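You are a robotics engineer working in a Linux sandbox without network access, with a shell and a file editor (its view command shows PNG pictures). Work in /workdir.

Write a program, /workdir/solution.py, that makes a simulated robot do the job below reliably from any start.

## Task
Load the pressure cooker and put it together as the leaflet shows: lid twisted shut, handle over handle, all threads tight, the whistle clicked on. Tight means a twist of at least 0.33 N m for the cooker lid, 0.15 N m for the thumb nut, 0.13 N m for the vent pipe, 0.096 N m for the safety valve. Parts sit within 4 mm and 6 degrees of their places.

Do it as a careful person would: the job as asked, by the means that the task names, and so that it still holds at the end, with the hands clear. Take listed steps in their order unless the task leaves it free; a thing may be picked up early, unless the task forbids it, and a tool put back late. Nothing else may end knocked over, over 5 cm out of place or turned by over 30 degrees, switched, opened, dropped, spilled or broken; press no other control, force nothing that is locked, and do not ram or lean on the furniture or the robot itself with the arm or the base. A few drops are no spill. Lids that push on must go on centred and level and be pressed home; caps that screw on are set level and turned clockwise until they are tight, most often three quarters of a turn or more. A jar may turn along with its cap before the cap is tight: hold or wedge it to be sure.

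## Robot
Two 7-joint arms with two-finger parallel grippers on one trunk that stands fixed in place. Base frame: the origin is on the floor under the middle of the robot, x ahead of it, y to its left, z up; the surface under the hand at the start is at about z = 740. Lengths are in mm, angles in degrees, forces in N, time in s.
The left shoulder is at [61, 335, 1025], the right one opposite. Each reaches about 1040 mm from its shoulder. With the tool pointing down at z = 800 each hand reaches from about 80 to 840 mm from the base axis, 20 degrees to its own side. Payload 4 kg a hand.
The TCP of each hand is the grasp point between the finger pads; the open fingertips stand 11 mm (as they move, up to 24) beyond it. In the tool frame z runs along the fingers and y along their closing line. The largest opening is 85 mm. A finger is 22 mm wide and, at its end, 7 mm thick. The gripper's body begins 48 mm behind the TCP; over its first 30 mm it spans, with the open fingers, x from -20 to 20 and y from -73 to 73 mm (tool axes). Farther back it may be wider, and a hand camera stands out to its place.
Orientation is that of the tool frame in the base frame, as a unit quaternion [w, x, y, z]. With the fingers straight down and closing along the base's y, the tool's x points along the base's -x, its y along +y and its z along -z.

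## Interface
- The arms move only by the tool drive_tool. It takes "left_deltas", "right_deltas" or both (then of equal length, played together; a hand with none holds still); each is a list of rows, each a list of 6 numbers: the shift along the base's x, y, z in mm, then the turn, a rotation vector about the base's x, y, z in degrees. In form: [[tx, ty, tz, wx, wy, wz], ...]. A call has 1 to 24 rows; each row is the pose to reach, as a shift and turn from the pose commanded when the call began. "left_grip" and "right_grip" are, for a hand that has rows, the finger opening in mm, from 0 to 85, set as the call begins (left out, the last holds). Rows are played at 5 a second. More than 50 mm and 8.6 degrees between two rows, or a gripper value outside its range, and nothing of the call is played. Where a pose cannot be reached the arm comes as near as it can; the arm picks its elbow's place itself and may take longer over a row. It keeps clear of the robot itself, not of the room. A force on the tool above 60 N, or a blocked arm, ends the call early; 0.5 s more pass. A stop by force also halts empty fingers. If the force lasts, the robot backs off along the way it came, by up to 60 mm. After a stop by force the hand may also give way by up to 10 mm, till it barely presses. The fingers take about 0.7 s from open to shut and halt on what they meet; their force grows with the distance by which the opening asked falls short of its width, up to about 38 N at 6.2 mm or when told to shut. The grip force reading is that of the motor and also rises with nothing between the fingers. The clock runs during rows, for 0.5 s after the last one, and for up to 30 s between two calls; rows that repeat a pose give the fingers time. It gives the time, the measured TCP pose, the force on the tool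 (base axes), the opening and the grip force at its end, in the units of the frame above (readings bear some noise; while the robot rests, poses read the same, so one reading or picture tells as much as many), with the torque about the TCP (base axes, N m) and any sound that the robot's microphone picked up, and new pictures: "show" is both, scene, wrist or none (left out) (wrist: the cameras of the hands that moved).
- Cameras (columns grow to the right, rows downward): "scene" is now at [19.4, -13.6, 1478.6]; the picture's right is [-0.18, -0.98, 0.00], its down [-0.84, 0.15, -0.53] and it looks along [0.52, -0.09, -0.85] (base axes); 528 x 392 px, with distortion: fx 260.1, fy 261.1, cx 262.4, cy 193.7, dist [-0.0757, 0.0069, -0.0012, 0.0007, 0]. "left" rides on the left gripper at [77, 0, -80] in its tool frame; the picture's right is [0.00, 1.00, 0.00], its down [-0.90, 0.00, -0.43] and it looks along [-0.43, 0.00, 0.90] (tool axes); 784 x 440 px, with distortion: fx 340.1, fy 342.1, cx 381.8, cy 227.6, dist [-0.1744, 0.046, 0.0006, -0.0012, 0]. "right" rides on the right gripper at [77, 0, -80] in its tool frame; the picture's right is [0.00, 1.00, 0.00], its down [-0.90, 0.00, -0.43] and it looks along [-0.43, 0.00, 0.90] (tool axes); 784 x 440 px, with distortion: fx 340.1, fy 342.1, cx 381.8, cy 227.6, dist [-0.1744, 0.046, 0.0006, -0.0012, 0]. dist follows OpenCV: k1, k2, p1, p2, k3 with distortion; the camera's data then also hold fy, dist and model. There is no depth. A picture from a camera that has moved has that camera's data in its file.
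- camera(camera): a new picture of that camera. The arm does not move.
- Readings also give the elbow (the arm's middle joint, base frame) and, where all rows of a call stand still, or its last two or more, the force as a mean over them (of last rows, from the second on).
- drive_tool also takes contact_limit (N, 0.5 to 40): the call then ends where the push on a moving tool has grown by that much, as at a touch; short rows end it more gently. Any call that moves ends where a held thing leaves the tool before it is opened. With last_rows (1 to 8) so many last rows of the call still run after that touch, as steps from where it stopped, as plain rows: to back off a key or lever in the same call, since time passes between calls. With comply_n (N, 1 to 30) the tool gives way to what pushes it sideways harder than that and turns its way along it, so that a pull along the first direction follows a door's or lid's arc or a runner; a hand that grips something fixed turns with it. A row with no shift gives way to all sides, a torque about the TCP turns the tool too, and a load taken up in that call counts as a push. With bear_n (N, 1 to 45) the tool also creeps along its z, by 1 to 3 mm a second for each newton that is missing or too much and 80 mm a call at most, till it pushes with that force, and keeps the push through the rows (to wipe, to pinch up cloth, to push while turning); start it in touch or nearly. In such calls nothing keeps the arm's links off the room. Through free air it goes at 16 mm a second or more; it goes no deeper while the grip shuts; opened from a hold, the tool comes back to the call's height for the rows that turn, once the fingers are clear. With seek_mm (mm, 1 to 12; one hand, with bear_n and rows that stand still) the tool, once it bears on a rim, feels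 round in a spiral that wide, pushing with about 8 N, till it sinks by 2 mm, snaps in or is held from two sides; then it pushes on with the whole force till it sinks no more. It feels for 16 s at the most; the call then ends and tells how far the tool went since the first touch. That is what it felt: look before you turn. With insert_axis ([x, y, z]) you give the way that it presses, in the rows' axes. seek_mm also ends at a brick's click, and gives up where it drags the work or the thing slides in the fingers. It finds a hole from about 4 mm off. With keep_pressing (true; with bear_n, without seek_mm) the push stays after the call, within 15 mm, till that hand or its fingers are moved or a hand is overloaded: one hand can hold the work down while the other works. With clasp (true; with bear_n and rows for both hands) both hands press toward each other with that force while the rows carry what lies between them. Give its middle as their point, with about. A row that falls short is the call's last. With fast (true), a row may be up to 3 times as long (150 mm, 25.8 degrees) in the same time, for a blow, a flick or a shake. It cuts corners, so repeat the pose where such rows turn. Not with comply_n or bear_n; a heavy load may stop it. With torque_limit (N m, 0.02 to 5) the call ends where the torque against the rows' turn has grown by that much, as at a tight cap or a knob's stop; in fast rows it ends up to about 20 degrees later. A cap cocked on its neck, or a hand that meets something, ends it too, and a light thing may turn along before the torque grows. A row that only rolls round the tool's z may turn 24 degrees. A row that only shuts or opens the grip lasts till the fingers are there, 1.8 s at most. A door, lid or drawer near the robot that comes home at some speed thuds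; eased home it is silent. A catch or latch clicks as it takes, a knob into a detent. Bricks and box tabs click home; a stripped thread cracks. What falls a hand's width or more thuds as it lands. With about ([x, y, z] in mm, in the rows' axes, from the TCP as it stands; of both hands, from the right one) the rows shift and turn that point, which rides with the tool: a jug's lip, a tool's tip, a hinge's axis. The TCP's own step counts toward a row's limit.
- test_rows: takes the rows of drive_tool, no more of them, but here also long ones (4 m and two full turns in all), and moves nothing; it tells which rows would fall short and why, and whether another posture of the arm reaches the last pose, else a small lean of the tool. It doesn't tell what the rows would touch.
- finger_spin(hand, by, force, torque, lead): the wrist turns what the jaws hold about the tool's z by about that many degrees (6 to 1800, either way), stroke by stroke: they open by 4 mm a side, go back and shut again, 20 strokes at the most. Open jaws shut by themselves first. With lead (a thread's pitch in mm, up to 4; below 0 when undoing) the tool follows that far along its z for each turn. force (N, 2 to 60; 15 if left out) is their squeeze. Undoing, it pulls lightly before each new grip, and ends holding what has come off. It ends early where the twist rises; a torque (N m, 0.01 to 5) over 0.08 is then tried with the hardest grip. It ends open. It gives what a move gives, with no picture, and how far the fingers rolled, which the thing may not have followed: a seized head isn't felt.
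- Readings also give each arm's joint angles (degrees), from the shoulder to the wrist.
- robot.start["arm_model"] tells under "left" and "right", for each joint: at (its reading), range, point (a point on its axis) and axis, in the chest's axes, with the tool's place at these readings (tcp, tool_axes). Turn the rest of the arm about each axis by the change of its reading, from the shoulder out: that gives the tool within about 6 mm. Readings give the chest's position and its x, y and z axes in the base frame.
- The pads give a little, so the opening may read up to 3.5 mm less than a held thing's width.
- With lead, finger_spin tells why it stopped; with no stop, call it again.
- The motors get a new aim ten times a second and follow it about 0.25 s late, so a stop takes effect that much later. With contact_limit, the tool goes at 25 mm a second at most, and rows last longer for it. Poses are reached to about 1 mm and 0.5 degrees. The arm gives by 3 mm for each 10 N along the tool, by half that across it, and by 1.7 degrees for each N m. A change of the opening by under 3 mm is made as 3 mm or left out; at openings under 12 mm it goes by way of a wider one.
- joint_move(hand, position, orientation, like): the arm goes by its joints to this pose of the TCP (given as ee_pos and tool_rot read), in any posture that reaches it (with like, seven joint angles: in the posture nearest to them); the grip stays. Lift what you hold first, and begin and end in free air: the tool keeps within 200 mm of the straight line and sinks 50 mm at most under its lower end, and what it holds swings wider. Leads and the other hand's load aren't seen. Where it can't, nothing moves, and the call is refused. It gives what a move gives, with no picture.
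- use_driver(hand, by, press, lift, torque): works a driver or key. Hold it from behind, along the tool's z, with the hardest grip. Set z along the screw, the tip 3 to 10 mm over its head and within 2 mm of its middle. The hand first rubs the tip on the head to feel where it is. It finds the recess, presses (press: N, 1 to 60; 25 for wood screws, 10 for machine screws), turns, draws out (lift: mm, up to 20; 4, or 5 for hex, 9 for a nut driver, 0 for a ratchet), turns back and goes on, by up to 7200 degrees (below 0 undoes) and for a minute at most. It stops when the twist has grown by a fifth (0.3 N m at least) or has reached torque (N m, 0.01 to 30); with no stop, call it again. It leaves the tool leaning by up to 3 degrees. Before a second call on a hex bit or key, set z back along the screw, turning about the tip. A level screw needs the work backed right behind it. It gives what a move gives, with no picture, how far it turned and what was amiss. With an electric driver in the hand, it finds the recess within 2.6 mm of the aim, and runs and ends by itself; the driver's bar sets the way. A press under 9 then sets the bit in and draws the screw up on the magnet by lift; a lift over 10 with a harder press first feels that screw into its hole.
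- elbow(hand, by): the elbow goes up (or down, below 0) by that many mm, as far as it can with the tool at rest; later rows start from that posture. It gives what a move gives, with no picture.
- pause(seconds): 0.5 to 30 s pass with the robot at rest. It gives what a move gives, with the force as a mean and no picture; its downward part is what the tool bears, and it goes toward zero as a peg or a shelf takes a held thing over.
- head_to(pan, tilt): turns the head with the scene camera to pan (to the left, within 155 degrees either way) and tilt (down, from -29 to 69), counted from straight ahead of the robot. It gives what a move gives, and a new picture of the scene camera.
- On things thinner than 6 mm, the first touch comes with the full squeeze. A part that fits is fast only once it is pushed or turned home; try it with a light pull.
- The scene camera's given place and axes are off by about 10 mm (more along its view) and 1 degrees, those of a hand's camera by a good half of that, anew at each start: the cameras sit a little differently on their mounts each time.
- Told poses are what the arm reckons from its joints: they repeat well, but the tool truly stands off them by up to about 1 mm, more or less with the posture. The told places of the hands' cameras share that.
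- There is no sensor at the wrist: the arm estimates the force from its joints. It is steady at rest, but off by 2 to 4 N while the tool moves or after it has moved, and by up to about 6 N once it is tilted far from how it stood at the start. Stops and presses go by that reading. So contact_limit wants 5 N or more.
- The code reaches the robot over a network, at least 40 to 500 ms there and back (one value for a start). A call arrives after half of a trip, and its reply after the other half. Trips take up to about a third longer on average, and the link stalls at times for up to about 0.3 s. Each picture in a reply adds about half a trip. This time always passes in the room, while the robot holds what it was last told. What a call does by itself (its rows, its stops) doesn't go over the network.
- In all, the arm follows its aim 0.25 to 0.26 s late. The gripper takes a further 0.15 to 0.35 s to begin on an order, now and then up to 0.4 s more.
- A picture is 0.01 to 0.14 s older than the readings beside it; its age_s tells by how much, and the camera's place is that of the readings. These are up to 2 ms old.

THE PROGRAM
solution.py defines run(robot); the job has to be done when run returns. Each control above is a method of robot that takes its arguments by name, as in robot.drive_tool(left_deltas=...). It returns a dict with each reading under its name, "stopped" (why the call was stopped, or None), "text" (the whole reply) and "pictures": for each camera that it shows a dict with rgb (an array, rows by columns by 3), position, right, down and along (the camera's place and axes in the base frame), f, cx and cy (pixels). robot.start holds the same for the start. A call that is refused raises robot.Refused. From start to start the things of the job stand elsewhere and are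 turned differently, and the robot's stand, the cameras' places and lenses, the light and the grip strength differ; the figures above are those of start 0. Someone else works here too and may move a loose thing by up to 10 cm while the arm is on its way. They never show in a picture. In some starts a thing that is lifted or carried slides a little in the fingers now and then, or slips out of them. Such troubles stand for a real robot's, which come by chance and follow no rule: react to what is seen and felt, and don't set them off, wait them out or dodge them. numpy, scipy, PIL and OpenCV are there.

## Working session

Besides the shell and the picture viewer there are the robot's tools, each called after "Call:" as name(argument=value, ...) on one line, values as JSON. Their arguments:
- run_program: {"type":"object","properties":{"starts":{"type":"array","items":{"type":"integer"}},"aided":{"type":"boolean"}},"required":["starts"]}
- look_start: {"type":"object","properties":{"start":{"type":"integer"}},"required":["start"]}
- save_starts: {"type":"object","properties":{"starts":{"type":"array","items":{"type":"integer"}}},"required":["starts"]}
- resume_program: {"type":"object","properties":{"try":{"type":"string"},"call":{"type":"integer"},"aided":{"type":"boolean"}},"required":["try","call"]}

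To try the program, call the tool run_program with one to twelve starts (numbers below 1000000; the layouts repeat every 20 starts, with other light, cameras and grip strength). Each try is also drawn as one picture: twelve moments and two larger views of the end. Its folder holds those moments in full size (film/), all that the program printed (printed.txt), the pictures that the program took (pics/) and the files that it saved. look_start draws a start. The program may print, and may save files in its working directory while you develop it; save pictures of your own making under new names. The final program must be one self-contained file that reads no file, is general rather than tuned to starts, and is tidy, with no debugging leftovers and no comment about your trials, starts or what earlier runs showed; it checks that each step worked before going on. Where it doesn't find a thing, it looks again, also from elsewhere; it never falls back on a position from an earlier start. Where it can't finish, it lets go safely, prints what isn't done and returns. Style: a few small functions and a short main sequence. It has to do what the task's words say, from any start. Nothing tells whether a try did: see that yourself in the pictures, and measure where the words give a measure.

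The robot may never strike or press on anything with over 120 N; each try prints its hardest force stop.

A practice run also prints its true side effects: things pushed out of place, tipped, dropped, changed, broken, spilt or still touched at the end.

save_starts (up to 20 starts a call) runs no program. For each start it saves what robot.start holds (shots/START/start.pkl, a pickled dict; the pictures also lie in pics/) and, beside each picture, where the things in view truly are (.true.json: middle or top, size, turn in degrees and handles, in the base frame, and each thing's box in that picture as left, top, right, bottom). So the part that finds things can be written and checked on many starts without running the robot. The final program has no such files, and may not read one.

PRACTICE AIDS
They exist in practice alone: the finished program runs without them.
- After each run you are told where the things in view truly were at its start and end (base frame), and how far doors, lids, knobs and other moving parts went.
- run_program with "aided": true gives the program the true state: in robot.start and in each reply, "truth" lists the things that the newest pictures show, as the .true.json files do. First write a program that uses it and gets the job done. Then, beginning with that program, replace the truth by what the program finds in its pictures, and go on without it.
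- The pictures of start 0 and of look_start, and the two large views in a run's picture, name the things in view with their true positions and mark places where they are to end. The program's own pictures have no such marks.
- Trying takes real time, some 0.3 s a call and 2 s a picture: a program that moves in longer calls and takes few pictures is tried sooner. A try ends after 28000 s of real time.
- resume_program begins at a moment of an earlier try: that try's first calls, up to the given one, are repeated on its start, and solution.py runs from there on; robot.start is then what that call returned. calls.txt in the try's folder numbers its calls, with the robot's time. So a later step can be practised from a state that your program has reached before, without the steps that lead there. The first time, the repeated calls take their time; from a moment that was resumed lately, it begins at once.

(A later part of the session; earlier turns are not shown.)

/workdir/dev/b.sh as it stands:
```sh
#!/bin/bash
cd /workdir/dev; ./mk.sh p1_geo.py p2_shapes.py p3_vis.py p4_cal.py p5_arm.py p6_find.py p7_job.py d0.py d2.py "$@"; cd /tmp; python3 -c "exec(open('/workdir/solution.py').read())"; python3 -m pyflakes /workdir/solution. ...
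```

Call:
resume_program(try="034_start84", call=184, aided=true)

```text
start 84: the program ran to its end; ended at 448 s after 34 calls; force stops 0; side effects: none; picture: runs/040_start84/film.png
truly, at the start (base frame, mm): pressure cooker middle [499.0, 81.0, 805.0], turned -102.0 degrees; ring trivet middle [386.0, -177.0, 752.0], turned -91.0 degrees; dal pan middle [546.0, -207.0, 765.0], turned -91.0 degrees; rice pan middle [390.0, -336.0, 765.0], turned -91.0 degrees; pan cover middle [393.0, 290.0, 757.0], turned -90.0 degrees; gasket middle [546.0, -207.0, 755.0], turned -91.0 degrees; lid handle middle [546.0, 252.0, 758.0], turned -90.0 degrees; fibre washer middle [361.0, 493.0, 753.0], turned -90.0 degrees; fibre washer middle [361.0, 441.0, 753.0], turned -90.0 degrees; cooker lid middle [546.0, 405.0, 770.0], turned 180.0 degrees; thumb nut middle [414.0, 490.0, 750.0], turned -90.0 degrees; thumb nut middle [414.0, 438.0, 750.0], turned -90.0 degrees; vent pipe middle [594.0, -366.0, 760.0], turned -91.0 degrees; safety valve middle [341.0, 379.0, 752.0], turned 144.0 degrees; whistle weight middle [519.0, -364.0, 761.0], turned -91.0 degrees; cooker pans tray middle [481.0, -259.0, 746.0], turned -91.0 degrees
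truly, at the end (base frame, mm): pressure cooker middle [503.0, 81.0, 805.0], turned -107.0 degrees; lid handle middle [546.0, 252.0, 758.0], turned -90.0 degrees; fibre washer middle [361.0, 493.0, 753.0], turned -90.0 degrees; fibre washer middle [361.0, 441.0, 753.0], turned -90.0 degrees; cooker lid middle [468.0, 91.0, 883.0], turned -107.0 degrees; thumb nut middle [414.0, 490.0, 750.0], turned -90.0 degrees; thumb nut middle [414.0, 438.0, 750.0], turned -90.0 degrees; vent pipe middle [594.0, -366.0, 760.0], turned -91.0 degrees; safety valve middle [341.0, 379.0, 752.0], turned 144.0 degrees; whistle weight middle [519.0, -364.0, 761.0], turned -91.0 degrees; cooker lid tray middle [486.0, 372.0, 746.0], turned -90.0 degrees; cooker pans tray middle [481.0, -259.0, 746.0], turned -91.0 degrees
```

```bash
cd /workdir/dev; cat ../runs/040_start84/dev.txt | cut -c1-200
```

```text
  locate 2 [446.7 93.4 856.7] y33.7 t0.0 err [ 0.6  0.5 -1.3] -0.3 met 0.91
  torque 0.4750524180086704
  locate 10 [446.4 93.0 856.7] y-17.4 t0.0 err [ 0.5 -0.6 -0.3] 0.6 met 0.94
shut -12.027379354607833 -12.08633770844777 -17.40745795630672 [('pressure cooker', -102.0), ('cooker lid', -108.0), ('cooker pans tray', -91.0), ('cooker lid tray', -90.0)]
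  torque -0.20120509807175369
  lower #21 True [446.8 91.6 910.5] y-101.7 t0.2 [-0.6  0.7 -3.2]
  locate 25 [447.2 93.0 856.7] y33.1 t0.0 err [ 0.3 -0.2 -1.3] 0.1 met 0.92
  torque 0.9997157998738699
  locate 33 [451.6 97.0 856.7] y-17.3 t0.0 err [ 0.8  0.7 -0.3] -0.3 met 0.94
shut -11.857159500419415 -17.113508092672372 -17.279023371245074 [('pressure cooker', -107.0), ('cooker lid', -107.0), ('cooker pans tray', -91.0), ('cooker lid tray', -90.0)]
```

```bash
cd /workdir/dev; ./b.sh; mkdir -p bak041; cp p*.py bak041/
```

```text
(no output)
```

Call:
run_program(starts=[71,74,76,77,79,80,81,87,88,92,95,106], aided=true)

```text
start 71: the program ran to its end; ended at 1410 s after 473 calls; force stops 0; side effects: none; picture: runs/041_start71/film.png
truly, at the start (base frame, mm): pressure cooker middle [588.0, -120.0, 805.0], turned -93.0 degrees; ring trivet middle [448.0, -358.0, 752.0], turned -87.0 degrees; dal pan middle [609.0, -378.0, 765.0], turned -87.0 degrees; rice pan middle [461.0, -516.0, 765.0], turned -87.0 degrees; pan cover middle [453.0, 165.0, 757.0], turned -88.0 degrees; gasket middle [609.0, -378.0, 755.0], turned -87.0 degrees; lid handle middle [671.0, 105.0, 758.0], turned -92.0 degrees; fibre washer middle [415.0, 367.0, 753.0], turned -88.0 degrees; fibre washer middle [417.0, 315.0, 753.0], turned -88.0 degrees; cooker lid middle [603.0, 284.0, 770.0], turned -178.0 degrees; thumb nut middle [468.0, 366.0, 750.0], turned -88.0 degrees; thumb nut middle [470.0, 314.0, 750.0], turned -88.0 degrees; vent pipe middle [667.0, -534.0, 760.0], turned -87.0 degrees; safety valve middle [466.0, 255.0, 752.0], turned 135.0 degrees; whistle weight middle [592.0, -537.0, 761.0], turned -87.0 degrees; cooker pans tray middle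 [548.0, -434.0, 746.0], turned -87.0 degrees
truly, at the end (base frame, mm): pressure cooker middle [529.0, -76.0, 805.0], turned -99.0 degrees; lid handle middle [591.0, -84.0, 894.0], turned -98.0 degrees; fibre washer middle [447.0, -27.0, 887.0], turned 84.0 degrees; fibre washer middle [476.0, -67.0, 897.0], turned -97.0 degrees; cooker lid middle [493.0, -70.0, 883.0], turned -98.0 degrees; thumb nut middle [579.0, -82.0, 907.0], turned -53.0 degrees; thumb nut middle [529.0, -75.0, 907.0], turned 173.0 degrees; vent pipe middle [476.0, -68.0, 915.0], turned -6.0 degrees; safety valve middle [447.0, -27.0, 898.0], turned 60.0 degrees; whistle weight middle [476.0, -68.0, 931.0], turned 12.0 degrees; cooker pans tray middle [548.0, -434.0, 746.0], turned -87.0 degrees; cooker lid tray middle [544.0, 250.0, 746.0], turned -88.0 degrees
the thumb nut slipped from the fingers

start 74: the program ran to its end; ended at 1300 s after 409 calls; force stops 0; side effects: none; picture: runs/041_start74/film.png
truly, at the start (base frame, mm): pressure cooker middle [667.0, 90.0, 805.0], turned -101.0 degrees; ring trivet middle [539.0, -119.0, 752.0], turned -91.0 degrees; dal pan middle [698.0, -149.0, 765.0], turned -91.0 degrees; rice pan middle [542.0, -277.0, 765.0], turned -91.0 degrees; pan cover middle [544.0, 322.0, 757.0], turned -91.0 degrees; gasket middle [698.0, -149.0, 755.0], turned -91.0 degrees; lid handle middle [696.0, 281.0, 758.0], turned -91.0 degrees; fibre washer middle [516.0, 526.0, 753.0], turned -91.0 degrees; fibre washer middle [515.0, 474.0, 753.0], turned -91.0 degrees; cooker lid middle [699.0, 433.0, 770.0], turned 179.0 degrees; thumb nut middle [569.0, 522.0, 750.0], turned -91.0 degrees; thumb nut middle [568.0, 470.0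, 750.0], turned -91.0 degrees; vent pipe middle [747.0, -308.0, 760.0], turned -91.0 degrees; safety valve middle [526.0, 403.0, 752.0], turned 74.0 degrees; whistle weight middle [672.0, -306.0, 761.0], turned -91.0 degrees; cooker pans tray middle [633.0, -201.0, 746.0], turned -91.0 degrees
truly, at the end (base frame, mm): pressure cooker middle [616.0, 91.0, 805.0], turned -107.0 degrees; lid handle middle [677.0, 76.0, 894.0], turned -105.0 degrees; fibre washer middle [565.0, 107.0, 897.0], turned 73.0 degrees; fibre washer middle [542.0, 151.0, 887.0], turned 73.0 degrees; cooker lid middle [582.0, 103.0, 883.0], turned -106.0 degrees; thumb nut middle [665.0, 79.0, 907.0], turned 88.0 degrees; thumb nut middle [617.0, 93.0, 907.0], turned 132.0 degrees; safety valve middle [542.0, 152.0, 898.0], turned -8.0 degrees; whistle weight middle [565.0, 108.0, 931.0], turned -17.0 degrees; cooker lid tray middle [638.0, 402.0, 746.0], turned -91.0 degrees

start 76: the program ran to its end; ended at 1317 s after 454 calls; force stops 0; side effects: none; picture: runs/041_start76/film.png
truly, at the start (base frame, mm): pressure cooker middle [556.0, 4.0, 805.0], turned -104.0 degrees; ring trivet middle [452.0, -214.0, 752.0], turned -90.0 degrees; dal pan middle [612.0, -241.0, 765.0], turned -90.0 degrees; rice pan middle [458.0, -372.0, 765.0], turned -90.0 degrees; pan cover middle [467.0, 245.0, 757.0], turned -84.0 degrees; gasket middle [612.0, -241.0, 755.0], turned -90.0 degrees; lid handle middle [703.0, 222.0, 758.0], turned 105.0 degrees; fibre washer middle [413.0, 443.0, 753.0], turned -84.0 degrees; fibre washer middle [419.0, 391.0, 753.0], turned -84.0 degrees; cooker lid middle [607.0, 375.0, 770.0], turned -174.0 degrees; thumb nut middle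 [466.0, 446.0, 750.0], turned -84.0 degrees; thumb nut middle [472.0, 394.0, 750.0], turned -84.0 degrees; vent pipe middle [663.0, -399.0, 760.0], turned -90.0 degrees; safety valve middle [440.0, 339.0, 752.0], turned -84.0 degrees; whistle weight middle [588.0, -399.0, 761.0], turned -90.0 degrees; cooker lid tray middle [551.0, 337.0, 746.0], turned -84.0 degrees
truly, at the end (base frame, mm): pressure cooker middle [556.0, 1.0, 805.0], turned -110.0 degrees; lid handle middle [615.0, -19.0, 894.0], turned -109.0 degrees; fibre washer middle [506.0, 19.0, 897.0], turned 80.0 degrees; fibre washer middle [485.0, 64.0, 887.0], turned 79.0 degrees; cooker lid middle [523.0, 14.0, 883.0], turned -109.0 degrees; thumb nut middle [604.0, -15.0, 907.0], turned 74.0 degrees; thumb nut middle [557.0, 2.0, 907.0], turned 140.0 degrees; safety valve middle [485.0, 65.0, 898.0], turned 169.0 degrees; whistle weight middle [506.0, 19.0, 931.0], turned -19.0 degrees; cooker lid tray middle [551.0, 337.0, 746.0], turned -84.0 degrees; cooker pans tray middle [548.0, -294.0, 746.0], turned -90.0 degrees
the cover was not gripped

start 77: the program ran to its end; ended at 1288 s after 406 calls; force stops 0; side effects: none; picture: runs/041_start77/film.png
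truly, at the start (base frame, mm): pressure cooker middle [510.0, -5.0, 805.0], turned -97.0 degrees; ring trivet middle [386.0, -216.0, 752.0], turned -91.0 degrees; dal pan middle [546.0, -245.0, 765.0], turned -91.0 degrees; rice pan middle [390.0, -374.0, 765.0], turned -91.0 degrees; pan cover middle [398.0, 222.0, 757.0], turned -88.0 degrees; gasket middle [546.0, -245.0, 755.0], turned -91.0 degrees; lid handle middle [553.0, 190.0, 758.0], turned -88.0 degrees; fibre washer middle [358.0, 423.0, 753.0], turned -88.0 degrees; fibre washer middle [360.0, 371.0, 753.0], turned -88.0 degrees; cooker lid middle [546.0, 342.0, 770.0], turned -178.0 degrees; thumb nut middle [411.0, 422.0, 750.0], turned -88.0 degrees; thumb nut middle [413.0, 370.0, 750.0], turned -88.0 degrees; vent pipe middle [595.0, -404.0, 760.0], turned -91.0 degrees; safety valve middle [406.0, 329.0, 752.0], turned 41.0 degrees; whistle weight middle [520.0, -403.0, 761.0], turned -91.0 degrees; cooker pans tray middle [481.0, -297.0, 746.0], turned -91.0 degrees
truly, at the end (base frame, mm): pressure cooker middle [511.0, -8.0, 805.0], turned -104.0 degrees; lid handle middle [572.0, -22.0, 894.0], turned -103.0 degrees; fibre washer middle [459.0, 5.0, 897.0], turned 80.0 degrees; fibre washer middle [434.0, 48.0, 887.0], turned 80.0 degrees; cooker lid middle [476.0, 1.0, 883.0], turned -103.0 degrees; thumb nut middle [560.0, -19.0, 907.0], turned 105.0 degrees; thumb nut middle [512.0, -7.0, 907.0], turned 127.0 degrees; safety valve middle [434.0, 48.0, 898.0], turned -64.0 degrees; whistle weight middle [459.0, 5.0, 931.0], turned 7.0 degrees; cooker lid tray middle [488.0, 307.0, 746.0], turned -88.0 degrees; cooker pans tray middle [481.0, -297.0, 746.0], turned -91.0 degrees

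start 79: the program ran to its end; ended at 1253 s after 413 calls; force stops 0; side effects: none; picture: runs/041_start79/film.png
truly, at the start (base frame, mm): pressure cooker middle [485.0, -16.0, 805.0], turned -76.0 degrees; ring trivet middle [350.0, -265.0, 752.0], turned -82.0 degrees; dal pan middle [513.0, -268.0, 765.0], turned -82.0 degrees; rice pan middle [379.0, -420.0, 765.0], turned -82.0 degrees; pan cover middle [332.0, 239.0, 757.0], turned -90.0 degrees; gasket middle [513.0, -268.0, 755.0], turned -82.0 degrees; lid handle middle [545.0, 188.0, 758.0], turned 102.0 degrees; fibre washer middle [300.0, 442.0, 753.0], turned -90.0 degrees; fibre washer middle [300.0, 390.0, 753.0], turned -90.0 degrees; cooker lid middle [485.0, 353.0, 770.0], turned 180.0 degrees; thumb nut middle [353.0, 439.0, 750.0], turned -90.0 degrees; thumb nut middle [353.0, 387.0, 750.0], turned -90.0 degrees; vent pipe middle [586.0, -417.0, 760.0], turned -82.0 degrees; safety valve middle [316.0, 326.0, 752.0], turned -90.0 degrees; whistle weight middle [512.0, -428.0, 761.0], turned -82.0 degrees; cooker pans tray middle [457.0, -330.0, 746.0], turned -82.0 degrees
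truly, at the end (base frame, mm): pressure cooker middle [486.0, -19.0, 805.0], turned -82.0 degrees; lid handle middle [547.0, -11.0, 894.0], turned -81.0 degrees; fibre washer middle [432.0, -27.0, 897.0], turned 98.0 degrees; fibre washer middle [394.0, 3.0, 887.0], turned 98.0 degrees; cooker lid middle [451.0, -24.0, 883.0], turned -81.0 degrees; thumb nut middle [536.0, -11.0, 907.0], turned 115.0 degrees; thumb nut middle [486.0, -19.0, 907.0], turned 177.0 degrees; vent pipe middle [433.0, -27.0, 915.0], turned 9.0 degrees; safety valve middle [394.0, 4.0, 898.0], turned -163.0 degrees; whistle weight middle [433.0, -27.0, 931.0], turned 31.0 degrees; cooker lid tray middle [425.0, 321.0, 746.0], turned -90.0 degrees; cooker pans tray middle [457.0, -330.0, 746.0], turned -82.0 degrees

start 80: the program ran to its end; ended at 1342 s after 464 calls; force stops 0; side effects: none; picture: runs/041_start80/film.png
truly, at the start (base frame, mm): pressure cooker middle [465.0, -88.0, 805.0], turned -88.0 degrees; ring trivet middle [353.0, -303.0, 752.0], turned -91.0 degrees; dal pan middle [512.0, -334.0, 765.0], turned -91.0 degrees; rice pan middle [355.0, -461.0, 765.0], turned -91.0 degrees; pan cover middle [354.0, 150.0, 757.0], turned -86.0 degrees; gasket middle [512.0, -334.0, 755.0], turned -91.0 degrees; lid handle middle [618.0, 110.0, 757.0], turned 104.0 degrees; fibre washer middle [309.0, 351.0, 753.0], turned -86.0 degrees; fibre washer middle [312.0, 299.0, 753.0], turned -86.0 degrees; cooker lid middle [499.0, 274.0, 770.0], turned -176.0 degrees; thumb nut middle [362.0, 351.0, 750.0], turned -86.0 degrees; thumb nut middle [365.0, 299.0, 750.0], turned -86.0 degrees; vent pipe middle [559.0, -494.0, 760.0], turned -91.0 degrees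; safety valve middle [331.0, 246.0, 752.0], turned -86.0 degrees; whistle weight middle [484.0, -492.0, 761.0], turned -91.0 degrees; cooker pans tray middle [447.0, -386.0, 746.0], turned -91.0 degrees
truly, at the end (base frame, mm): pressure cooker middle [469.0, -91.0, 805.0], turned -93.0 degrees; lid handle middle [530.0, -94.0, 894.0], turned -93.0 degrees; fibre washer middle [383.0, -50.0, 887.0], turned 91.0 degrees; fibre washer middle [415.0, -88.0, 897.0], turned -88.0 degrees; cooker lid middle [433.0, -89.0, 883.0], turned -93.0 degrees; thumb nut middle [519.0, -94.0, 907.0], turned -112.0 degrees; thumb nut middle [469.0, -91.0, 907.0], turned -172.0 degrees; safety valve middle [383.0, -51.0, 898.0], turned -175.0 degrees; whistle weight middle [415.0, -89.0, 931.0], turned 18.0 degrees; cooker pans tray middle [447.0, -386.0, 746.0], turned -91.0 degrees; cooker lid tray middle [441.0, 238.0, 746.0], turned -86.0 degrees
the cover was not gripped
the handle lay against the tray's rim
the handle was not gripped

start 81: the program ran to its end; ended at 1413 s after 535 calls; force stops 0; side effects: none; picture: runs/041_start81/film.png
truly, at the start (base frame, mm): pressure cooker middle [592.0, -19.0, 805.0], turned -91.0 degrees; ring trivet middle [488.0, -202.0, 752.0], turned -91.0 degrees; dal pan middle [648.0, -231.0, 765.0], turned -91.0 degrees; rice pan middle [492.0, -360.0, 765.0], turned -91.0 degrees; pan cover middle [489.0, 234.0, 757.0], turned -93.0 degrees; gasket middle [648.0, -231.0, 755.0], turned -91.0 degrees; lid handle middle [640.0, 189.0, 758.0], turned -93.0 degrees; fibre washer middle [466.0, 438.0, 753.0], turned -93.0 degrees; fibre washer middle [464.0, 386.0, 753.0], turned -93.0 degrees; cooker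 lid middle [647.0, 341.0, 770.0], turned 177.0 degrees; thumb nut middle [519.0, 433.0, 750.0], turned -93.0 degrees; thumb nut middle [517.0, 381.0, 750.0], turned -93.0 degrees; vent pipe middle [697.0, -390.0, 760.0], turned -91.0 degrees; safety valve middle [476.0, 331.0, 752.0], turned -93.0 degrees; whistle weight middle [622.0, -389.0, 761.0], turned -91.0 degrees; cooker lid tray middle [586.0, 311.0, 746.0], turned -93.0 degrees
truly, at the end (base frame, mm): pressure cooker middle [576.0, -9.0, 805.0], turned -96.0 degrees; lid handle middle [638.0, -15.0, 894.0], turned -95.0 degrees; fibre washer middle [492.0, 35.0, 887.0], turned 62.0 degrees; fibre washer middle [522.0, -4.0, 897.0], turned 81.0 degrees; cooker lid middle [540.0, -6.0, 883.0], turned -95.0 degrees; thumb nut middle [626.0, -14.0, 907.0], turned 98.0 degrees; thumb nut middle [576.0, -9.0, 907.0], turned 172.0 degrees; safety valve middle [492.0, 35.0, 898.0], turned -177.0 degrees; whistle weight middle [522.0, -4.0, 931.0], turned -13.0 degrees; cooker lid tray middle [586.0, 311.0, 746.0], turned -93.0 degrees; cooker pans tray middle [583.0, -283.0, 746.0], turned -91.0 degrees
the trivet slipped from the fingers

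start 87: the program ran to its end; ended at 1311 s after 432 calls; force stops 0; side effects: none; picture: runs/041_start87/film.png
truly, at the start (base frame, mm): pressure cooker middle [563.0, -78.0, 805.0], turned -94.0 degrees; ring trivet middle [435.0, -312.0, 752.0], turned -87.0 degrees; dal pan middle [596.0, -332.0, 765.0], turned -87.0 degrees; rice pan middle [448.0, -470.0, 765.0], turned -87.0 degrees; pan cover middle [439.0, 130.0, 757.0], turned -95.0 degrees; gasket middle [596.0, -332.0, 755.0], turned -87.0 degrees; lid handle middle [705.0, 59.0, 756.0], turned 83.0 degrees; fibre washer middle [426.0, 335.0, 753.0], turned -95.0 degrees; fibre washer middle [421.0, 283.0, 753.0], turned -95.0 degrees; cooker lid middle [602.0, 230.0, 770.0], turned 175.0 degrees; thumb nut middle [478.0, 327.0, 750.0], turned -95.0 degrees; thumb nut middle [473.0, 275.0, 750.0], turned -95.0 degrees; vent pipe middle [654.0, -488.0, 760.0], turned -87.0 degrees; safety valve middle [469.0, 229.0, 752.0], turned -118.0 degrees; whistle weight middle [579.0, -491.0, 761.0], turned -87.0 degrees; cooker pans tray middle [534.0, -388.0, 746.0], turned -87.0 degrees
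truly, at the end (base frame, mm): pressure cooker middle [539.0, -63.0, 805.0], turned -101.0 degrees; lid handle middle [601.0, -73.0, 894.0], turned -100.0 degrees; fibre washer middle [459.0, -11.0, 887.0], turned 73.0 degrees; fibre washer middle [486.0, -51.0, 897.0], turned -108.0 degrees; cooker lid middle [504.0, -55.0, 883.0], turned -100.0 degrees; thumb nut middle [539.0, -62.0, 907.0], turned -116.0 degrees; thumb nut middle [589.0, -70.0, 907.0], turned -175.0 degrees; safety valve middle [459.0, -11.0, 898.0], turned 177.0 degrees; whistle weight middle [486.0, -52.0, 931.0], turned 11.0 degrees; cooker pans tray middle [534.0, -388.0, 746.0], turned -87.0 degrees; cooker lid tray middle [539.0, 203.0, 746.0], turned -95.0 degrees

start 88: the program ran to its end; ended at 1406 s after 442 calls; force stops 0; side effects: none; picture: runs/041_start88/film.png
truly, at the start (base frame, mm): pressure cooker middle [583.0, 6.0, 805.0], turned -105.0 degrees; ring trivet middle [437.0, -223.0, 752.0], turned -91.0 degrees; dal pan middle [596.0, -254.0, 765.0], turned -91.0 degrees; rice pan middle [440.0, -381.0, 765.0], turned -91.0 degrees; pan cover middle [434.0, 239.0, 757.0], turned -90.0 degrees; gasket middle [596.0, -254.0, 755.0], turned -91.0 degrees; lid handle middle [587.0, 200.0, 758.0], turned -90.0 degrees; fibre washer middle [403.0, 442.0, 753.0], turned -90.0 degrees; fibre washer middle [403.0, 390.0, 753.0], turned -90.0 degrees; cooker lid middle [588.0, 352.0, 770.0], turned 180.0 degrees; thumb nut middle [456.0, 438.0, 750.0], turned -90.0 degrees; thumb nut middle [456.0, 386.0, 750.0], turned -90.0 degrees; vent pipe middle [644.0, -413.0, 760.0], turned -91.0 degrees; safety valve middle [454.0, 324.0, 752.0], turned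 178.0 degrees; whistle weight middle [569.0, -411.0, 761.0], turned -91.0 degrees; cooker pans tray middle [531.0, -305.0, 746.0], turned -91.0 degrees
truly, at the end (base frame, mm): pressure cooker middle [585.0, 5.0, 805.0], turned -111.0 degrees; lid handle middle [644.0, -15.0, 894.0], turned -110.0 degrees; fibre washer middle [536.0, 24.0, 897.0], turned 70.0 degrees; fibre washer middle [515.0, 70.0, 887.0], turned 70.0 degrees; cooker lid middle [552.0, 18.0, 883.0], turned -110.0 degrees; thumb nut middle [633.0, -12.0, 907.0], turned 83.0 degrees; thumb nut middle [586.0, 5.0, 907.0], turned 147.0 degrees; safety valve middle [515.0, 69.0, 898.0], turned 48.0 degrees; whistle weight middle [535.0, 24.0, 931.0], turned 1.0 degrees; cooker lid tray middle [527.0, 320.0, 746.0], turned -90.0 degrees; cooker pans tray middle [531.0, -305.0, 746.0], turned -91.0 degrees

start 92: the program ran to its end; ended at 1269 s after 435 calls; force stops 0; side effects: none; picture: runs/041_start92/film.png
truly, at the start (base frame, mm): pressure cooker middle [663.0, 22.0, 805.0], turned -72.0 degrees; ring trivet middle [539.0, -205.0, 752.0], turned -89.0 degrees; dal pan middle [699.0, -229.0, 765.0], turned -89.0 degrees; rice pan middle [548.0, -363.0, 765.0], turned -89.0 degrees; pan cover middle [551.0, 266.0, 757.0], turned -92.0 degrees; gasket middle [699.0, -229.0, 755.0], turned -89.0 degrees; lid handle middle [726.0, 220.0, 758.0], turned -83.0 degrees; fibre washer middle [525.0, 470.0, 753.0], turned -92.0 degrees; fibre washer middle [524.0, 418.0, 753.0], turned -92.0 degrees; cooker lid middle [708.0, 375.0, 770.0], turned 178.0 degrees; thumb nut middle [578.0, 465.0, 750.0], turned -92.0 degrees; thumb nut middle [577.0, 413.0,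 750.0], turned -92.0 degrees; vent pipe middle [754.0, -386.0, 760.0], turned -89.0 degrees; safety valve middle [587.0, 351.0, 752.0], turned 22.0 degrees; whistle weight middle [679.0, -388.0, 761.0], turned -89.0 degrees; cooker pans tray middle [637.0, -283.0, 746.0], turned -89.0 degrees
truly, at the end (base frame, mm): pressure cooker middle [617.0, 42.0, 805.0], turned -78.0 degrees; lid handle middle [677.0, 55.0, 894.0], turned -78.0 degrees; fibre washer middle [523.0, 59.0, 887.0], turned 100.0 degrees; fibre washer middle [564.0, 31.0, 897.0], turned 100.0 degrees; cooker lid middle [581.0, 34.0, 883.0], turned -78.0 degrees; thumb nut middle [666.0, 53.0, 907.0], turned 99.0 degrees; thumb nut middle [617.0, 42.0, 907.0], turned 174.0 degrees; vent pipe middle [564.0, 31.0, 915.0], turned 11.0 degrees; safety valve middle [523.0, 59.0, 898.0], turned -40.0 degrees; whistle weight middle [564.0, 31.0, 931.0], turned 13.0 degrees; cooker lid tray middle [647.0, 345.0, 746.0], turned -92.0 degrees; cooker pans tray middle [637.0, -283.0, 746.0], turned -89.0 degrees

start 95: the program ran to its end; ended at 1251 s after 415 calls; force stops 0; side effects: none; picture: runs/041_start95/film.png
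truly, at the start (base frame, mm): pressure cooker middle [593.0, 34.0, 805.0], turned -80.0 degrees; ring trivet middle [437.0, -222.0, 752.0], turned -85.0 degrees; dal pan middle [599.0, -234.0, 765.0], turned -85.0 degrees; rice pan middle [458.0, -379.0, 765.0], turned -85.0 degrees; pan cover middle [437.0, 245.0, 757.0], turned -92.0 degrees; gasket middle [599.0, -234.0, 755.0], turned -85.0 degrees; lid handle middle [589.0, 201.0, 758.0], turned -92.0 degrees; fibre washer middle [412.0, 449.0, 753.0], turned -92.0 degrees; fibre washer middle [411.0, 397.0, 753.0], turned -92.0 degrees; cooker lid middle [594.0, 353.0, 770.0], turned 178.0 degrees; thumb nut middle [465.0, 444.0, 750.0], turned -92.0 degrees; thumb nut middle [464.0, 392.0, 750.0], turned -92.0 degrees; vent pipe middle [665.0, -387.0, 760.0], turned -85.0 degrees; safety valve middle [464.0, 341.0, 752.0], turned 36.0 degrees; whistle weight middle [590.0, -394.0, 761.0], turned -85.0 degrees; cooker pans tray middle [540.0, -293.0, 746.0], turned -85.0 degrees
truly, at the end (base frame, mm): pressure cooker middle [596.0, 32.0, 805.0], turned -86.0 degrees; lid handle middle [659.0, 37.0, 894.0], turned -87.0 degrees; fibre washer middle [543.0, 29.0, 897.0], turned 91.0 degrees; fibre washer middle [506.0, 62.0, 887.0], turned 91.0 degrees; cooker lid middle [560.0, 30.0, 883.0], turned -86.0 degrees; thumb nut middle [646.0, 36.0, 907.0], turned 120.0 degrees; thumb nut middle [596.0, 33.0, 907.0], turned 166.0 degrees; vent pipe middle [542.0, 29.0, 915.0], turned 4.0 degrees; safety valve middle [506.0, 62.0, 898.0], turned -47.0 degrees; whistle weight middle [542.0, 29.0, 931.0], turned 9.0 degrees; cooker lid tray middle [533.0, 323.0, 746.0], turned -92.0 degrees; cooker pans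 tray middle [540.0, -293.0, 746.0], turned -85.0 degrees

start 106: the program ran to its end; ended at 1246 s after 402 calls; force stops 0; side effects: none; picture: runs/041_start106/film.png
truly, at the start (base frame, mm): pressure cooker middle [506.0, 74.0, 805.0], turned -97.0 degrees; ring trivet middle [402.0, -131.0, 752.0], turned -91.0 degrees; dal pan middle [561.0, -161.0, 765.0], turned -91.0 degrees; rice pan middle [405.0, -289.0, 765.0], turned -91.0 degrees; pan cover middle [396.0, 353.0, 757.0], turned -96.0 degrees; gasket middle [561.0, -161.0, 755.0], turned -91.0 degrees; lid handle middle [545.0, 300.0, 758.0], turned -96.0 degrees; fibre washer middle [384.0, 558.0, 753.0], turned -96.0 degrees; fibre washer middle [379.0, 506.0, 753.0], turned -96.0 degrees; cooker lid middle [560.0, 452.0, 770.0], turned 174.0 degrees; thumb nut middle [437.0, 550.0, 750.0], turned -96.0 degrees; thumb nut middle [432.0, 498.0, 750.0], turned -96.0 degrees; vent pipe middle [609.0, -320.0, 760.0], turned -91.0 degrees; safety valve middle [425.0, 436.0, 752.0], turned 25.0 degrees; whistle weight middle [534.0, -318.0, 761.0], turned -91.0 degrees; cooker pans tray middle [496.0, -212.0, 746.0], turned -91.0 degrees
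truly, at the end (base frame, mm): pressure cooker middle [508.0, 71.0, 805.0], turned -103.0 degrees; lid handle middle [570.0, 61.0, 894.0], turned -101.0 degrees; fibre washer middle [456.0, 83.0, 897.0], turned 72.0 degrees; fibre washer middle [429.0, 124.0, 887.0], turned 72.0 degrees; cooker lid middle [473.0, 80.0, 883.0], turned -101.0 degrees; thumb nut middle [558.0, 63.0, 907.0], turned 108.0 degrees; thumb nut middle [509.0, 73.0, 907.0], turned 155.0 degrees; safety valve middle [429.0, 125.0, 898.0], turned -62.0 degrees; whistle weight middle [456.0, 83.0, 931.0], turned -11.0 degrees; cooker lid tray middle [497.0, 426.0, 746.0], turned -96.0 degrees; cooker pans tray middle [496.0, -212.0, 746.0], turned -91.0 degrees
```

```bash
cd /workdir/runs; for d in 041_*; do echo "$d $(awk '/^==/{printf "|%s ", substr($2,1,3)} /^  torque/{printf "T%.2f ", $2} /^shut/{printf "pot%.1f rel%.1f ", $3-$2, $4-$3} /^  slip/{for(i=1;i<=NF;i++) if($i=="gap") printf "g%s ", $(i+1)} /screwed/{printf "[%s %s] ", substr($2,1,1), $4} /heard: /{s=$0; sub(/.*heard: /,"",s); split(s,w," "); printf "<%s> ", w[1]} /^  !/{printf "! "} /^  press/{printf "P "}' $d/dev.txt)"; done
```

```text
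041_start106 |tri |dal |ric |cov |gas |lid T0.80 pot-5.8 rel0.9 |han g0.3 |thu g7.4 [T 5.9] |thu g7.3 [T 6.0] |was g5.1 |was g3.4 |saf g4.7 [T 2.9] |ven g3.9 [T 2.9] |whi g1.6 P P P P P P P P P <snap> P 
041_start71 |tri |dal |ric |cov |gas |lid T1.01 pot-5.8 rel0.6 |han g0.2 |thu g7.1 [T 6.0] |thu g7.1 [T 5.9] |was g5.9 |was g4.2 |saf g3.6 [T 2.9] |ven g3.9 [T 2.9] |whi g1.6 P P P P P P P <snap> P 
041_start74 |tri |dal |ric |cov |gas |lid T0.96 pot-5.8 rel0.7 |han g-0.4 |thu g7.3 [T 6.0] |thu g7.2 [T 6.0] |was g5.0 |was g4.1 |saf g4.8 [T 2.9] |ven g4.1 [T 3.0] |whi g1.7 <snap> 
041_start76 |tri |dal |ric |cov ! |gas |lid T0.92 pot-5.2 rel0.5 |han g7.6 g21.7 g21.0 g-0.2 |thu g6.8 [T 6.0] |thu g7.6 g10.4 g7.3 [T 6.0] |was g4.8 |was g4.1 |saf g4.5 [T 2.9] |ven g10.1 g10.0 g8.7 g4.0 [T 2.9] |whi g1.5 P P P P P <snap> P 
041_start77 |tri |dal |ric |cov |gas |lid T1.05 pot-5.8 rel0.7 |han g-0.1 |thu g6.6 [T 6.0] |thu g7.1 [T 6.0] |was g4.3 |was g3.5 |saf g4.3 [T 2.9] |ven g4.3 [T 3.0] |whi g1.7 P P P P P P <snap> P 
041_start79 |tri |dal |ric |cov |gas |lid T0.88 pot-5.3 rel0.3 |han g0.0 |thu g6.9 [T 5.9] |thu g7.8 g10.0 g6.7 [T 5.9] |was g3.7 |was g3.1 |saf g4.5 [T 2.9] |ven g4.3 [T 3.0] |whi g1.6 P P P P P P <snap> P 
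041_start80 |tri |dal |ric |cov ! |gas |lid T0.36 pot0.0 rel-6.8 T-0.46 T1.08 pot-4.6 rel-0.9 |han ! ! g0.5 |thu g7.1 [T 6.0] |thu g7.2 [T 5.9] |was g4.8 |was g3.5 |saf g4.7 [T 2.9] |ven g4.4 [T 3.0] |whi g1.7 <snap> 
041_start81 |tri |dal |ric |cov |gas |lid T1.18 pot-4.7 rel0.1 |han g-0.4 |thu g7.1 [T 6.0] |thu g6.4 [T 6.0] |was g5.0 |was g10.9 g10.9 g10.7 g10.9 g10.8 g10.9 g10.8 g10.9 g10.9 g10.8 g10.8 g10.7 g10.8 g10.8 g10.9 g4.8 |saf g13.2 g13.2 g13.1 g12.9 g7.2 [T 2.9] |ven g3.9 [T 3.0] |whi g1.6 P P P P P P P P <snap> P 
041_start87 |tri |dal |ric |cov |gas |lid T1.00 pot-6.1 rel0.8 |han g-0.4 |thu g7.2 [T 5.9] |thu g7.3 [T 6.0] |was g5.5 |was g4.2 |saf g4.9 [T 2.9] |ven g9.2 g10.2 g4.3 [T 2.9] |whi g1.8 P P P P <snap> P 
041_start88 |tri |dal |ric |cov |gas |lid T1.08 pot-6.0 rel1.0 |han g1.4 |thu g7.6 g10.6 g7.6 [T 6.0] |thu g7.7 g10.7 g7.6 [T 5.9] |was g6.4 |was g13.7 g14.0 g4.3 |saf g4.4 [T 2.9] |ven g3.8 [T 2.9] |whi g1.3 P P P P P P P <snap> P 
041_start92 |tri |dal |ric |cov |gas |lid T0.75 pot-5.3 rel-0.4 |han g-0.1 |thu g7.4 [T 6.0] |thu g7.4 [T 5.9] |was g6.2 |was g4.5 |saf g5.0 [T 2.9] |ven g9.4 g10.0 g10.0 g3.8 [T 3.0] |whi g1.2 P P P P P P P <snap> P 
041_start95 |tri |dal |ric |cov |gas |lid T1.02 pot-5.0 rel0.2 |han g-0.6 |thu g7.3 [T 5.9] |thu g7.2 [T 6.0] |was g4.7 |was g4.0 |saf g11.0 g11.0 g4.9 [T 2.9] |ven g4.0 [T 3.0] |whi g1.6 P P P P P P P P P <snap> P 
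```

```bash
cd /workdir/runs; grep -A22 '== cover' 041_start76/dev.txt | cut -c1-170 | head -16; echo; grep -A22 '== cover' 041_start80/dev.txt | cut -c1-170 | head -12; echo; grep -A22 '== handle' 041_start80/dev.txt | cut -c1-170 | head -22; echo; grep -A30 '== trivet' 041_start81/dev.txt | cut -c1-170 | head -30
```

```text
== cover #114 t184
  measure [117, 119] [466.8 245.6 744.0] y0.0 t0.0 err [-0.2  0.6  0. ] met 0.87 0.88
  !pick #125: the cover was not gripped
  locate 130 [502.9 17.6 740.0] y-13.9 t0.0 err [-1.1  0.6  0. ] 0.1 met 0.98
  spot 132 cover 15 None
  spot 132 cover 140 [503.4 264.1 744.0] y0.0 t0.0 err [-0.6  1.1  0. ]
  measure [134, 136] [503.2 263.0 744.0] y0.0 t0.0 err [-0.8 -0.   0. ] met 0.92 0.76
  picked #141 w 21.6 held [0.0 0.0 -36.3] y165.0 t0.0 yaw -166 j7 1
  #144 held [0.1 -0.2 -34.8] y165.0 t0.0 | [459.4 11.8 916.9] y-51.0 t0.1 err [-0.6  0.8  1.9]
  track [144] [503.2 17.4 740.1] y-13.9 t0.0 err [-0.9  0.4  0.1] 0.1 met 1.00
  #146 held [0.4 -0.2 -35.0] y165.0 t0.3 | [505.4 16.2 879.7] y-51.0 t0.3 err [-0.6  1.2  1.7]
  lower #150 True [505.1 16.3 833.2] y-51.0 t0.1 [-0.1 -0.5  2.2]
  track [154] [503.1 17.3 740.1] y-13.9 t0.0 err [-1.   0.4  0.1] 0.1 met 0.99
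  inspect [2.6 -1.1 2.3] y0.0 t0.6 | [505.4 15.6 834.3] y-13.9 t0.6 err [-0.6 -0.4  2.3]
== gasket #154 t242
  measure [157, 159] [613.1 -241.2 752.0] y0.1 t0.0 err [ 1.1 -0.2  0. ] met 0.98 0.81

== cover #116 t183
  measure [119, 121] [354.0 150.3 744.0] y0.0 t0.0 err [-0.   0.3  0. ] met 0.87 0.90
  !pick #127: the cover was not gripped
  locate 133 [411.3 -90.4 740.0] y1.8 t0.0 err [-0.2 -0.5  0. ] -0.2 met 0.97
  spot 135 cover 15 None
  spot 135 cover 140 [393.9 174.2 744.0] y-0.0 t0.0 err [-0.1  0.2 -0. ]
  measure [137, 139] [393.8 174.3 744.0] y0.0 t0.0 err [-0.2  0.3  0. ] met 0.97 0.89
  picked #144 w 21.7 held [0.0 -0.0 -36.1] y-180.0 t0.0 yaw 180 j7 -34
  #147 held [-0.5 -0.1 -36.0] y-180.0 t0.1 | [367.0 -83.4 914.8] y-50.7 t0.4 err [-0.  -0.4 -0.2]
  track [147] [411.1 -90.3 740.0] y1.7 t0.0 err [-0.4 -0.4  0. ] -0.3 met 0.99
  #149 held [-0.7 -0.1 -36.1] y-180.0 t0.5 | [412.1 -90.5 880.0] y-50.7 t0.8 err [ 0.1 -0.5 -0. ]
  lower #151 True [411.6 -90.9 831.9] y-50.7 t0.5 [ 0.2 -0.2  0.5]

== handle #233 t372
  measure [235, 237] [628.8 112.1 748.5] y-166.3 t8.2 err [-0.8 -0.8 -2.5] -0.3 tt8 met 0.98 0.96
  lower #239 True [620.1 108.9 736.2] y-31.1 t0.5 [ 0.6  1.1 -1.2]
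  !pick #240: the handle lay against the tray's rim
  locate 246 [416.5 -88.9 856.7] y-3.0 t0.0 err [ 0.5 -0.8 -0.3] 0.0 met 0.95
  spot 248 handle 15 None
  spot 248 handle 140 [636.6 89.7 752.0] y-166.2 t0.0 err [ 0.1 -3.6  5. ] tt29
  measure [250, 252] [637.0 94.0 752.0] y-164.3 t0.0 err [0.5 0.7 5. ] -0.3 tt29 met 0.64 0.68
  !pick #258: the handle was not gripped
  locate 264 [416.9 -89.3 856.7] y-2.9 t0.0 err [ 0.8 -1.3 -0.3] 0.1 met 0.94
  spot 266 handle 15 None
  spot 266 handle 140 [639.5 75.6 752.0] y-166.3 t0.0 err [-1.1 -4.3 12. ]
  measure [268, 270] [640.8 80.2 740.0] y-165.5 t0.0 err [ 0.2  0.3 -0. ] 0.5 met 0.87 0.90
  picked #275 w 28.0 held [-12.0 0.0 -25.2] y-0.0 t0.0 yaw -165 j7 -45
  #279 held [-11.4 -0.6 -25.9] y-0.1 t0.7 | [513.2 -39.2 957.0] y-3.1 t0.7 err [ 0.2 -0.8 -1. ] -0.1
  track [279] [415.8 -88.6 856.7] y-3.0 t0.0 err [-0.2 -0.5 -0.3] -0.0 met 0.81
  #281 held [-11.6 -0.6 -25.1] y-0.2 t0.6 | [519.8 -93.5 917.2] y-3.1 t0.2 err [-0.2 -0.2  0.2] -0.1
  lower #285 True [519.6 -94.1 888.3] y-3.2 t0.2 [0.6 1.1 0. ]
  slip (0, 0) gap 0.5 [0.6 1.1 0. ] [-0.1  0.   0.5]
  track [289] [416.4 -88.6 856.7] y-2.9 t0.0 err [ 0.4 -0.5 -0.3] 0.1 met 0.90
  inspect [-0.3 0.0 -0.0] y-0.1 t0.0 | [520.0 -93.8 887.8] y-3.0 t0.0 err [-0.1 -0.5 -0.2] 0.0
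== thumb nut #289 t465

== trivet #52 t91
  measure [54, 56] [488.6 -201.4 744.0] y-0.7 t0.0 err [0.6 0.6 0. ] 0.3 met 1.00 1.00
  picked #61 w 3.7 held [0.0 53.5 -30.1] y-45.0 t0.0 yaw 45 j7 -122
  #63 drive_tool: stopped in row 4 (right hand): the held thing left the tool; 
  locate 69 [520.1 -6.7 740.0] y-1.1 t0.0 err [-0.4  0.4  0. ] -0.1 met 0.98
  spot 71 trivet 140 [505.7 -212.1 744.0] y-2.6 t0.0 err [ 0.7  0.9 -5. ] tt4
  measure [73, 75] [506.8 -213.2 747.4] y-2.8 t4.7 err [ 1.8 -0.2 -1.6] 0.2 tt4 met 1.00 0.86
  picked #80 w 3.9 held [-2.0 51.9 -31.8] y-135.0 t4.7 yaw 132 j7 -65
  #83 held [-1.8 52.7 -30.9] y-136.4 t4.8 | [503.6 -53.5 911.0] y79.3 t2.0 err [ 0.6  0.5 -1. ] 0.3 tt2
  track [83] [520.3 -6.9 740.0] y-1.1 t0.0 err [-0.2  0.2  0. ] -0.1 met 0.99
  #85 held [-1.1 52.8 -30.9] y-136.6 t4.2 | [518.1 -5.4 880.2] y78.9 t0.8 err [ 0.1  0.6 -1.8] -0.1 tt1
  track [83, 85] [520.3 -7.0 740.0] y-1.6 t0.0 err [-0.2  0.   0. ] -0.6 met 1.00 0.88
  lower #91 False [520.5 -7.4 759.7] y79.1 t20.9 [ 0.1 -0.6  3.7]
  track [96] [520.3 -6.9 740.0] y-1.0 t0.0 err [-0.2  0.2  0. ] -0.0 met 0.99
  inspect [0.3 -1.0 0.1] y-9.7 t0.9 | [520.6 -7.9 744.1] y-10.8 t0.9 err [0.6 0.1 0.1] -0.8
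== dal pan #96 t167
  measure [98, 100] [648.2 -230.7 744.0] y0.0 t0.0 err [0.2 0.3 0. ] met 1.00 1.00
  picked #105 w 4.4 held [0.0 53.5 -53.5] y165.0 t0.0 yaw -165 j7 -10
  #108 held [0.1 52.9 -54.8] y165.1 t0.6 | [503.3 -54.1 908.8] y20.6 t0.9 err [0.3 0.9 0.8] tt1
  track [108] [520.5 -6.9 740.0] y-1.3 t0.0 err [0.  0.2 0. ] -0.3 met 1.00
  #110 held [-0.0 52.7 -55.7] y165.1 t0.8 | [519.1 -7.0 879.7] y20.4 t0.0 err [0.1 0.  0.7]
  track [108, 110] [520.5 -7.0 740.0] y-1.4 t0.0 err [-0.   0.1  0. ] -0.4 met 1.00 0.97
  lower #115 False [521.7 -8.1 765.4] y20.7 t12.6 [-0.4 -1.7  2.7]
  track [123] [520.2 -6.8 740.0] y-1.0 t0.0 err [-0.3  0.2  0. ] -0.0 met 1.00
  inspect [1.5 -1.5 -0.2] y0.0 t0.9 | [521.7 -8.4 755.9] y-1.0 t0.9 err [ 0.7  0.6 -0.1]
== rice pan #123 t205
  measure [125, 127] [492.5 -359.1 744.0] y0.0 t0.0 err [0.5 0.9 0. ] met 1.00 0.81
  picked #132 w 4.4 held [-0.0 53.5 -53.9] y-180.0 t0.0 yaw 180 j7 -15
  #135 held [-0.4 53.1 -54.0] y-179.5 t1.3 | [505.0 -54.9 910.4] y35.8 t1.1 err [0.  0.1 0.4] tt1
  track [135] [520.6 -7.1 740.0] y-1.3 t0.0 err [0.1 0.  0. ] -0.3 met 1.00
```

```bash
cd /workdir/runs; for d in 041_*; do echo "$d $(awk '/^  push/{printf "p%.0f ", $NF+0; if ($NF=="]") printf "(%s)", $(NF-1)} /^  press/{v=$NF; if (v=="]") v=$(NF-1); printf "P%.0f ", v+0} /heard: .*snap/{printf "<snap> "}' $d/dev.txt)"; done; awk '/^== washer/{n++} n==2' 041_start81/dev.txt | grep -v '^  lower' | cut -c1-170 | head -44; grep -A16 '== handle' 041_start76/dev.txt | grep -v '^  lower' | cut -c1-170
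```

```text
041_start106 p3 p5 p8 p11 p15 p0 (16.)p16 p17 P2 P5 P8 P11 P14 P16 P20 P22 P25 <snap> P28 
041_start71 p6 p9 p11 p15 p18 P4 P8 P11 P15 P18 P21 P24 <snap> P26 
041_start74 p3 p5 p8 p10 p13 p15 <snap> p15 
041_start76 p6 p9 p12 p15 p18 P6 P9 P12 P15 P18 <snap> P20 
041_start77 p4 p7 p10 p12 p15 p18 P4 P8 P11 P14 P17 P20 <snap> P22 
041_start79 p3 p6 p10 p13 p17 p20 P5 P8 P12 P15 P19 P22 <snap> P24 
041_start80 p4 p8 p12 p13 <snap> p15 
041_start81 p5 p8 p11 p14 p17 P6 P8 P12 P14 P17 P20 P23 P26 <snap> P27 
041_start87 p6 p0 (9.)p12 p14 p17 P7 P10 P14 P16 <snap> P20 
041_start88 p4 p5 p8 p11 p14 p16 p20 P4 P7 P9 P12 P15 P18 P19 <snap> P20 
041_start92 p4 p7 p10 p13 p15 p17 p0 (19.)P3 P6 P8 P11 P14 P16 P19 <snap> P20 
041_start95 p6 p8 p11 p14 p16 p18 P4 P7 P10 P12 P15 P18 P20 P23 P26 <snap> P27 
== washer #325 t929
  measure [327, 329] [466.1 438.3 752.0] y-0.0 t0.0 err [ 0.1  0.3 -0. ] met 0.97 0.94
  picked #334 w 24.8 held [0.0 0.0 -19.3] y90.0 t0.0 yaw -90 j7 -48
  #338 held [1.8 0.0 -19.3] y90.0 t0.0 | [491.0 35.8 928.1] y174.8 t0.4 err [ 0.   1.8 -2.9]
  track [338] [522.5 -4.5 856.7] y-5.0 t0.1 err [ 0.4 -0.1 -0.3] 0.0 met 0.80
  #340 held [2.1 0.0 -19.3] y90.1 t0.0 | [491.4 34.7 902.9] y175.0 t0.2 err [ 0.4  2.7 -3.1]
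  track [338, 340] [522.4 -4.5 856.7] y-5.0 t0.1 err [ 0.4 -0.1 -0.3] 0.0 met 0.80 0.80
  slip (0, 0) gap 10.9 [-0.3  1.1 -1.3] [-0.   0.5 10.9]
  slip (0, 3) gap 10.9 [-0.5  0.7 -0.9] [-0.7  2.6 10.9]
  slip [ 0. -0.] gap 10.7 [-0.5  0.6  0.4] [-0.7 -0.6 10.7]
  slip [0.9 0. ] gap 10.9 [ 0.6 -0.3 -0.8] [ 0.4 -0.2 10.9]
  slip [-0.9  0. ] gap 10.8 [-0.1  0.7 -0.3] [-1.3 -0.1 10.8]
  slip [0.5 0.8] gap 10.9 [-0.4  0.4 -0.3] [ 0.3  0.2 10.9]
  slip [-0.5 -0.8] gap 10.8 [ 0.   0.9 -0.1] [-1.1 -0.6 10.8]
  slip [-0.4  0.8] gap 10.9 [ 0.6  0.6 -0.4] [-0.8  1.  10.9]
  slip [ 0.5 -0.8] gap 10.9 [ 0.9  1.3 -0.5] [ 0.3 -1.4 10.9]
  slip [0. 0.] gap 10.8 [ 1.1  0.6 -0.4] [-0.1 -0.1 10.8]
  slip [1.5 0.8] gap 10.8 [ 0.8  0.8 -1.4] [ 1.1  1.3 10.8]
  slip [-1.5 -0.9] gap 10.7 [ 0.4  0.9 -1.2] [-1.4 -0.1 10.7]
  slip [0.  1.7] gap 10.8 [ 0.4  0.7 -0.3] [ 0.3  2.  10.8]
  slip [-0.  -1.7] gap 10.8 [ 2.   0.1 -0.4] [ 0.1 -2.2 10.8]
  slip [-1.5  0.8] gap 10.9 [ 1.5 -0.3 -1.1] [-0.7  0.8 10.9]
  slip [ 1.5 -0.9] gap 4.8 [0.2 0.2 0.2] [ 1.8 -0.8  4.8]
  track [423] [522.5 -4.4 856.7] y-4.9 t0.1 err [-0.6  0.1 -0.3] 0.1 met 0.84
  inspect [0.3 -0.2 -0.0] y-0.0 t0.0 | [491.6 34.1 885.3] y-4.9 t0.1 err [-0.4  0.1 -0.7]
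== safety valve #423 t1049
  measure [425, 427] [476.4 331.6 744.0] y-2.6 t0.0 err [ 0.4  0.6 -0. ] 0.4 met 0.97 1.00
  picked #432 w 20.0 held [0.0 -0.0 -25.6] y180.0 t0.0 yaw 177 j7 11
  #435 held [-2.7 0.1 -25.6] y-179.8 t0.0 | [491.7 31.9 928.3] y-94.6 t0.2 err [-0.3 -2.1  2.3] 0.4
  track [435] [522.5 -4.6 856.7] y-5.0 t0.1 err [-0.6 -0.2 -0.3] -0.0 met 0.83
  #437 held [-2.8 0.4 -25.6] y-170.1 t0.0 | [490.9 34.2 904.0] y-85.3 t0.2 err [-0.1 -2.8  2. ] 9.7
  track [435, 437] [522.5 -4.7 856.7] y-5.1 t0.1 err [-0.6 -0.2 -0.3] -0.1 met 0.83 0.80
  slip (0, 0) gap 13.2 [ 1.   1.3 -0.3] [ 0.2 -0.8 13.2]
  slip (0, 3) gap 13.2 [ 1.7  1.2 -1.1] [-0.3  2.5 13.2]
  slip [ 0. -0.] gap 13.1 [1.  1.3 0.6] [ 0.2 -0.4 13.1]
  slip [0.9 0. ] gap 12.9 [1.4 0.9 0.7] [ 1.1 -0.2 12.9]
  slip [-0.9  0. ] gap 7.2 [1.4 0.  0.4] [-1.8  0.   7.2]
  spin 1800 10 0.06 860.0  [492.0 34.8 917.7] y-54.7 t1.0 [-54.5 172. ]
  spin 1800 10 0.06 193.0 t rose to the torque asked for [492.1 35.1 916.7] y103.6 t0.6 [-16.3  34.2]
  spin 12 60 0.14 1.0 t rose to the torque asked for [492.1 35.2 916.8] y93.9 t0.6 [-18.7  42.5]
  screwed True turns 2.9
== vent pipe #467 t1219
  measure [469, 471] [697.5 -389.1 744.0] y-0.5 t0.0 err [0.5 0.9 0. ] 0.5 met 0.82 0.76
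  picked #476 w 20.0 held [0.0 -0.0 -26.3] y-180.0 t0.0 yaw 179 j7 4
== handle #208 t330
  measure [210, 212] [714.7 225.3 752.0] y-165.4 t0.0 err [0.1 0.2 0. ] -0.4 met 0.90 0.98
  picked #217 w 28.0 held [-12.0 -0.0 -25.3] y-0.0 t0.0 yaw -166 j7 -15
  #221 held [-11.5 0.3 -26.4] y0.2 t0.2 | [612.5 42.1 957.0] y-18.6 t0.0 err [ 0.9  0.2 -1. ] 0.4
  track [221] [506.4 19.5 856.7] y-18.6 t0.0 err [-0.6  0.7 -0.3] 0.4 met 0.91
  #223 held [-11.5 0.0 -25.9] y-0.0 t0.1 | [604.1 -14.2 917.1] y-19.0 t0.3 err [ 0.4 -0.1  0.1] -0.0
  slip (0, 0) gap 7.6 [ 2.7  1.  -0.7] [ 0.4 -0.9  7.6]
  slip (0, 3) gap 21.7 [ 0.7  2.6 -0.5] [ 0.3  2.6 21.7]
  slip [ 0. -0.] gap 21.0 [4.2 0.4 2.2] [ 0.4  0.2 21. ]
  slip [0.9 0. ] gap -0.2 [1.1 0.4 4.6] [ 1.5 -0.1 -0.2]
  track [247] [506.5 19.5 856.7] y-18.6 t0.0 err [-0.5  0.6 -0.3] 0.4 met 0.88
  inspect [0.6 -0.1 -0.0] y0.2 t0.0 | [605.6 -14.0 887.8] y-18.4 t0.0 err [-0.   0.1 -0.2] 0.6
== thumb nut #247 t392
```

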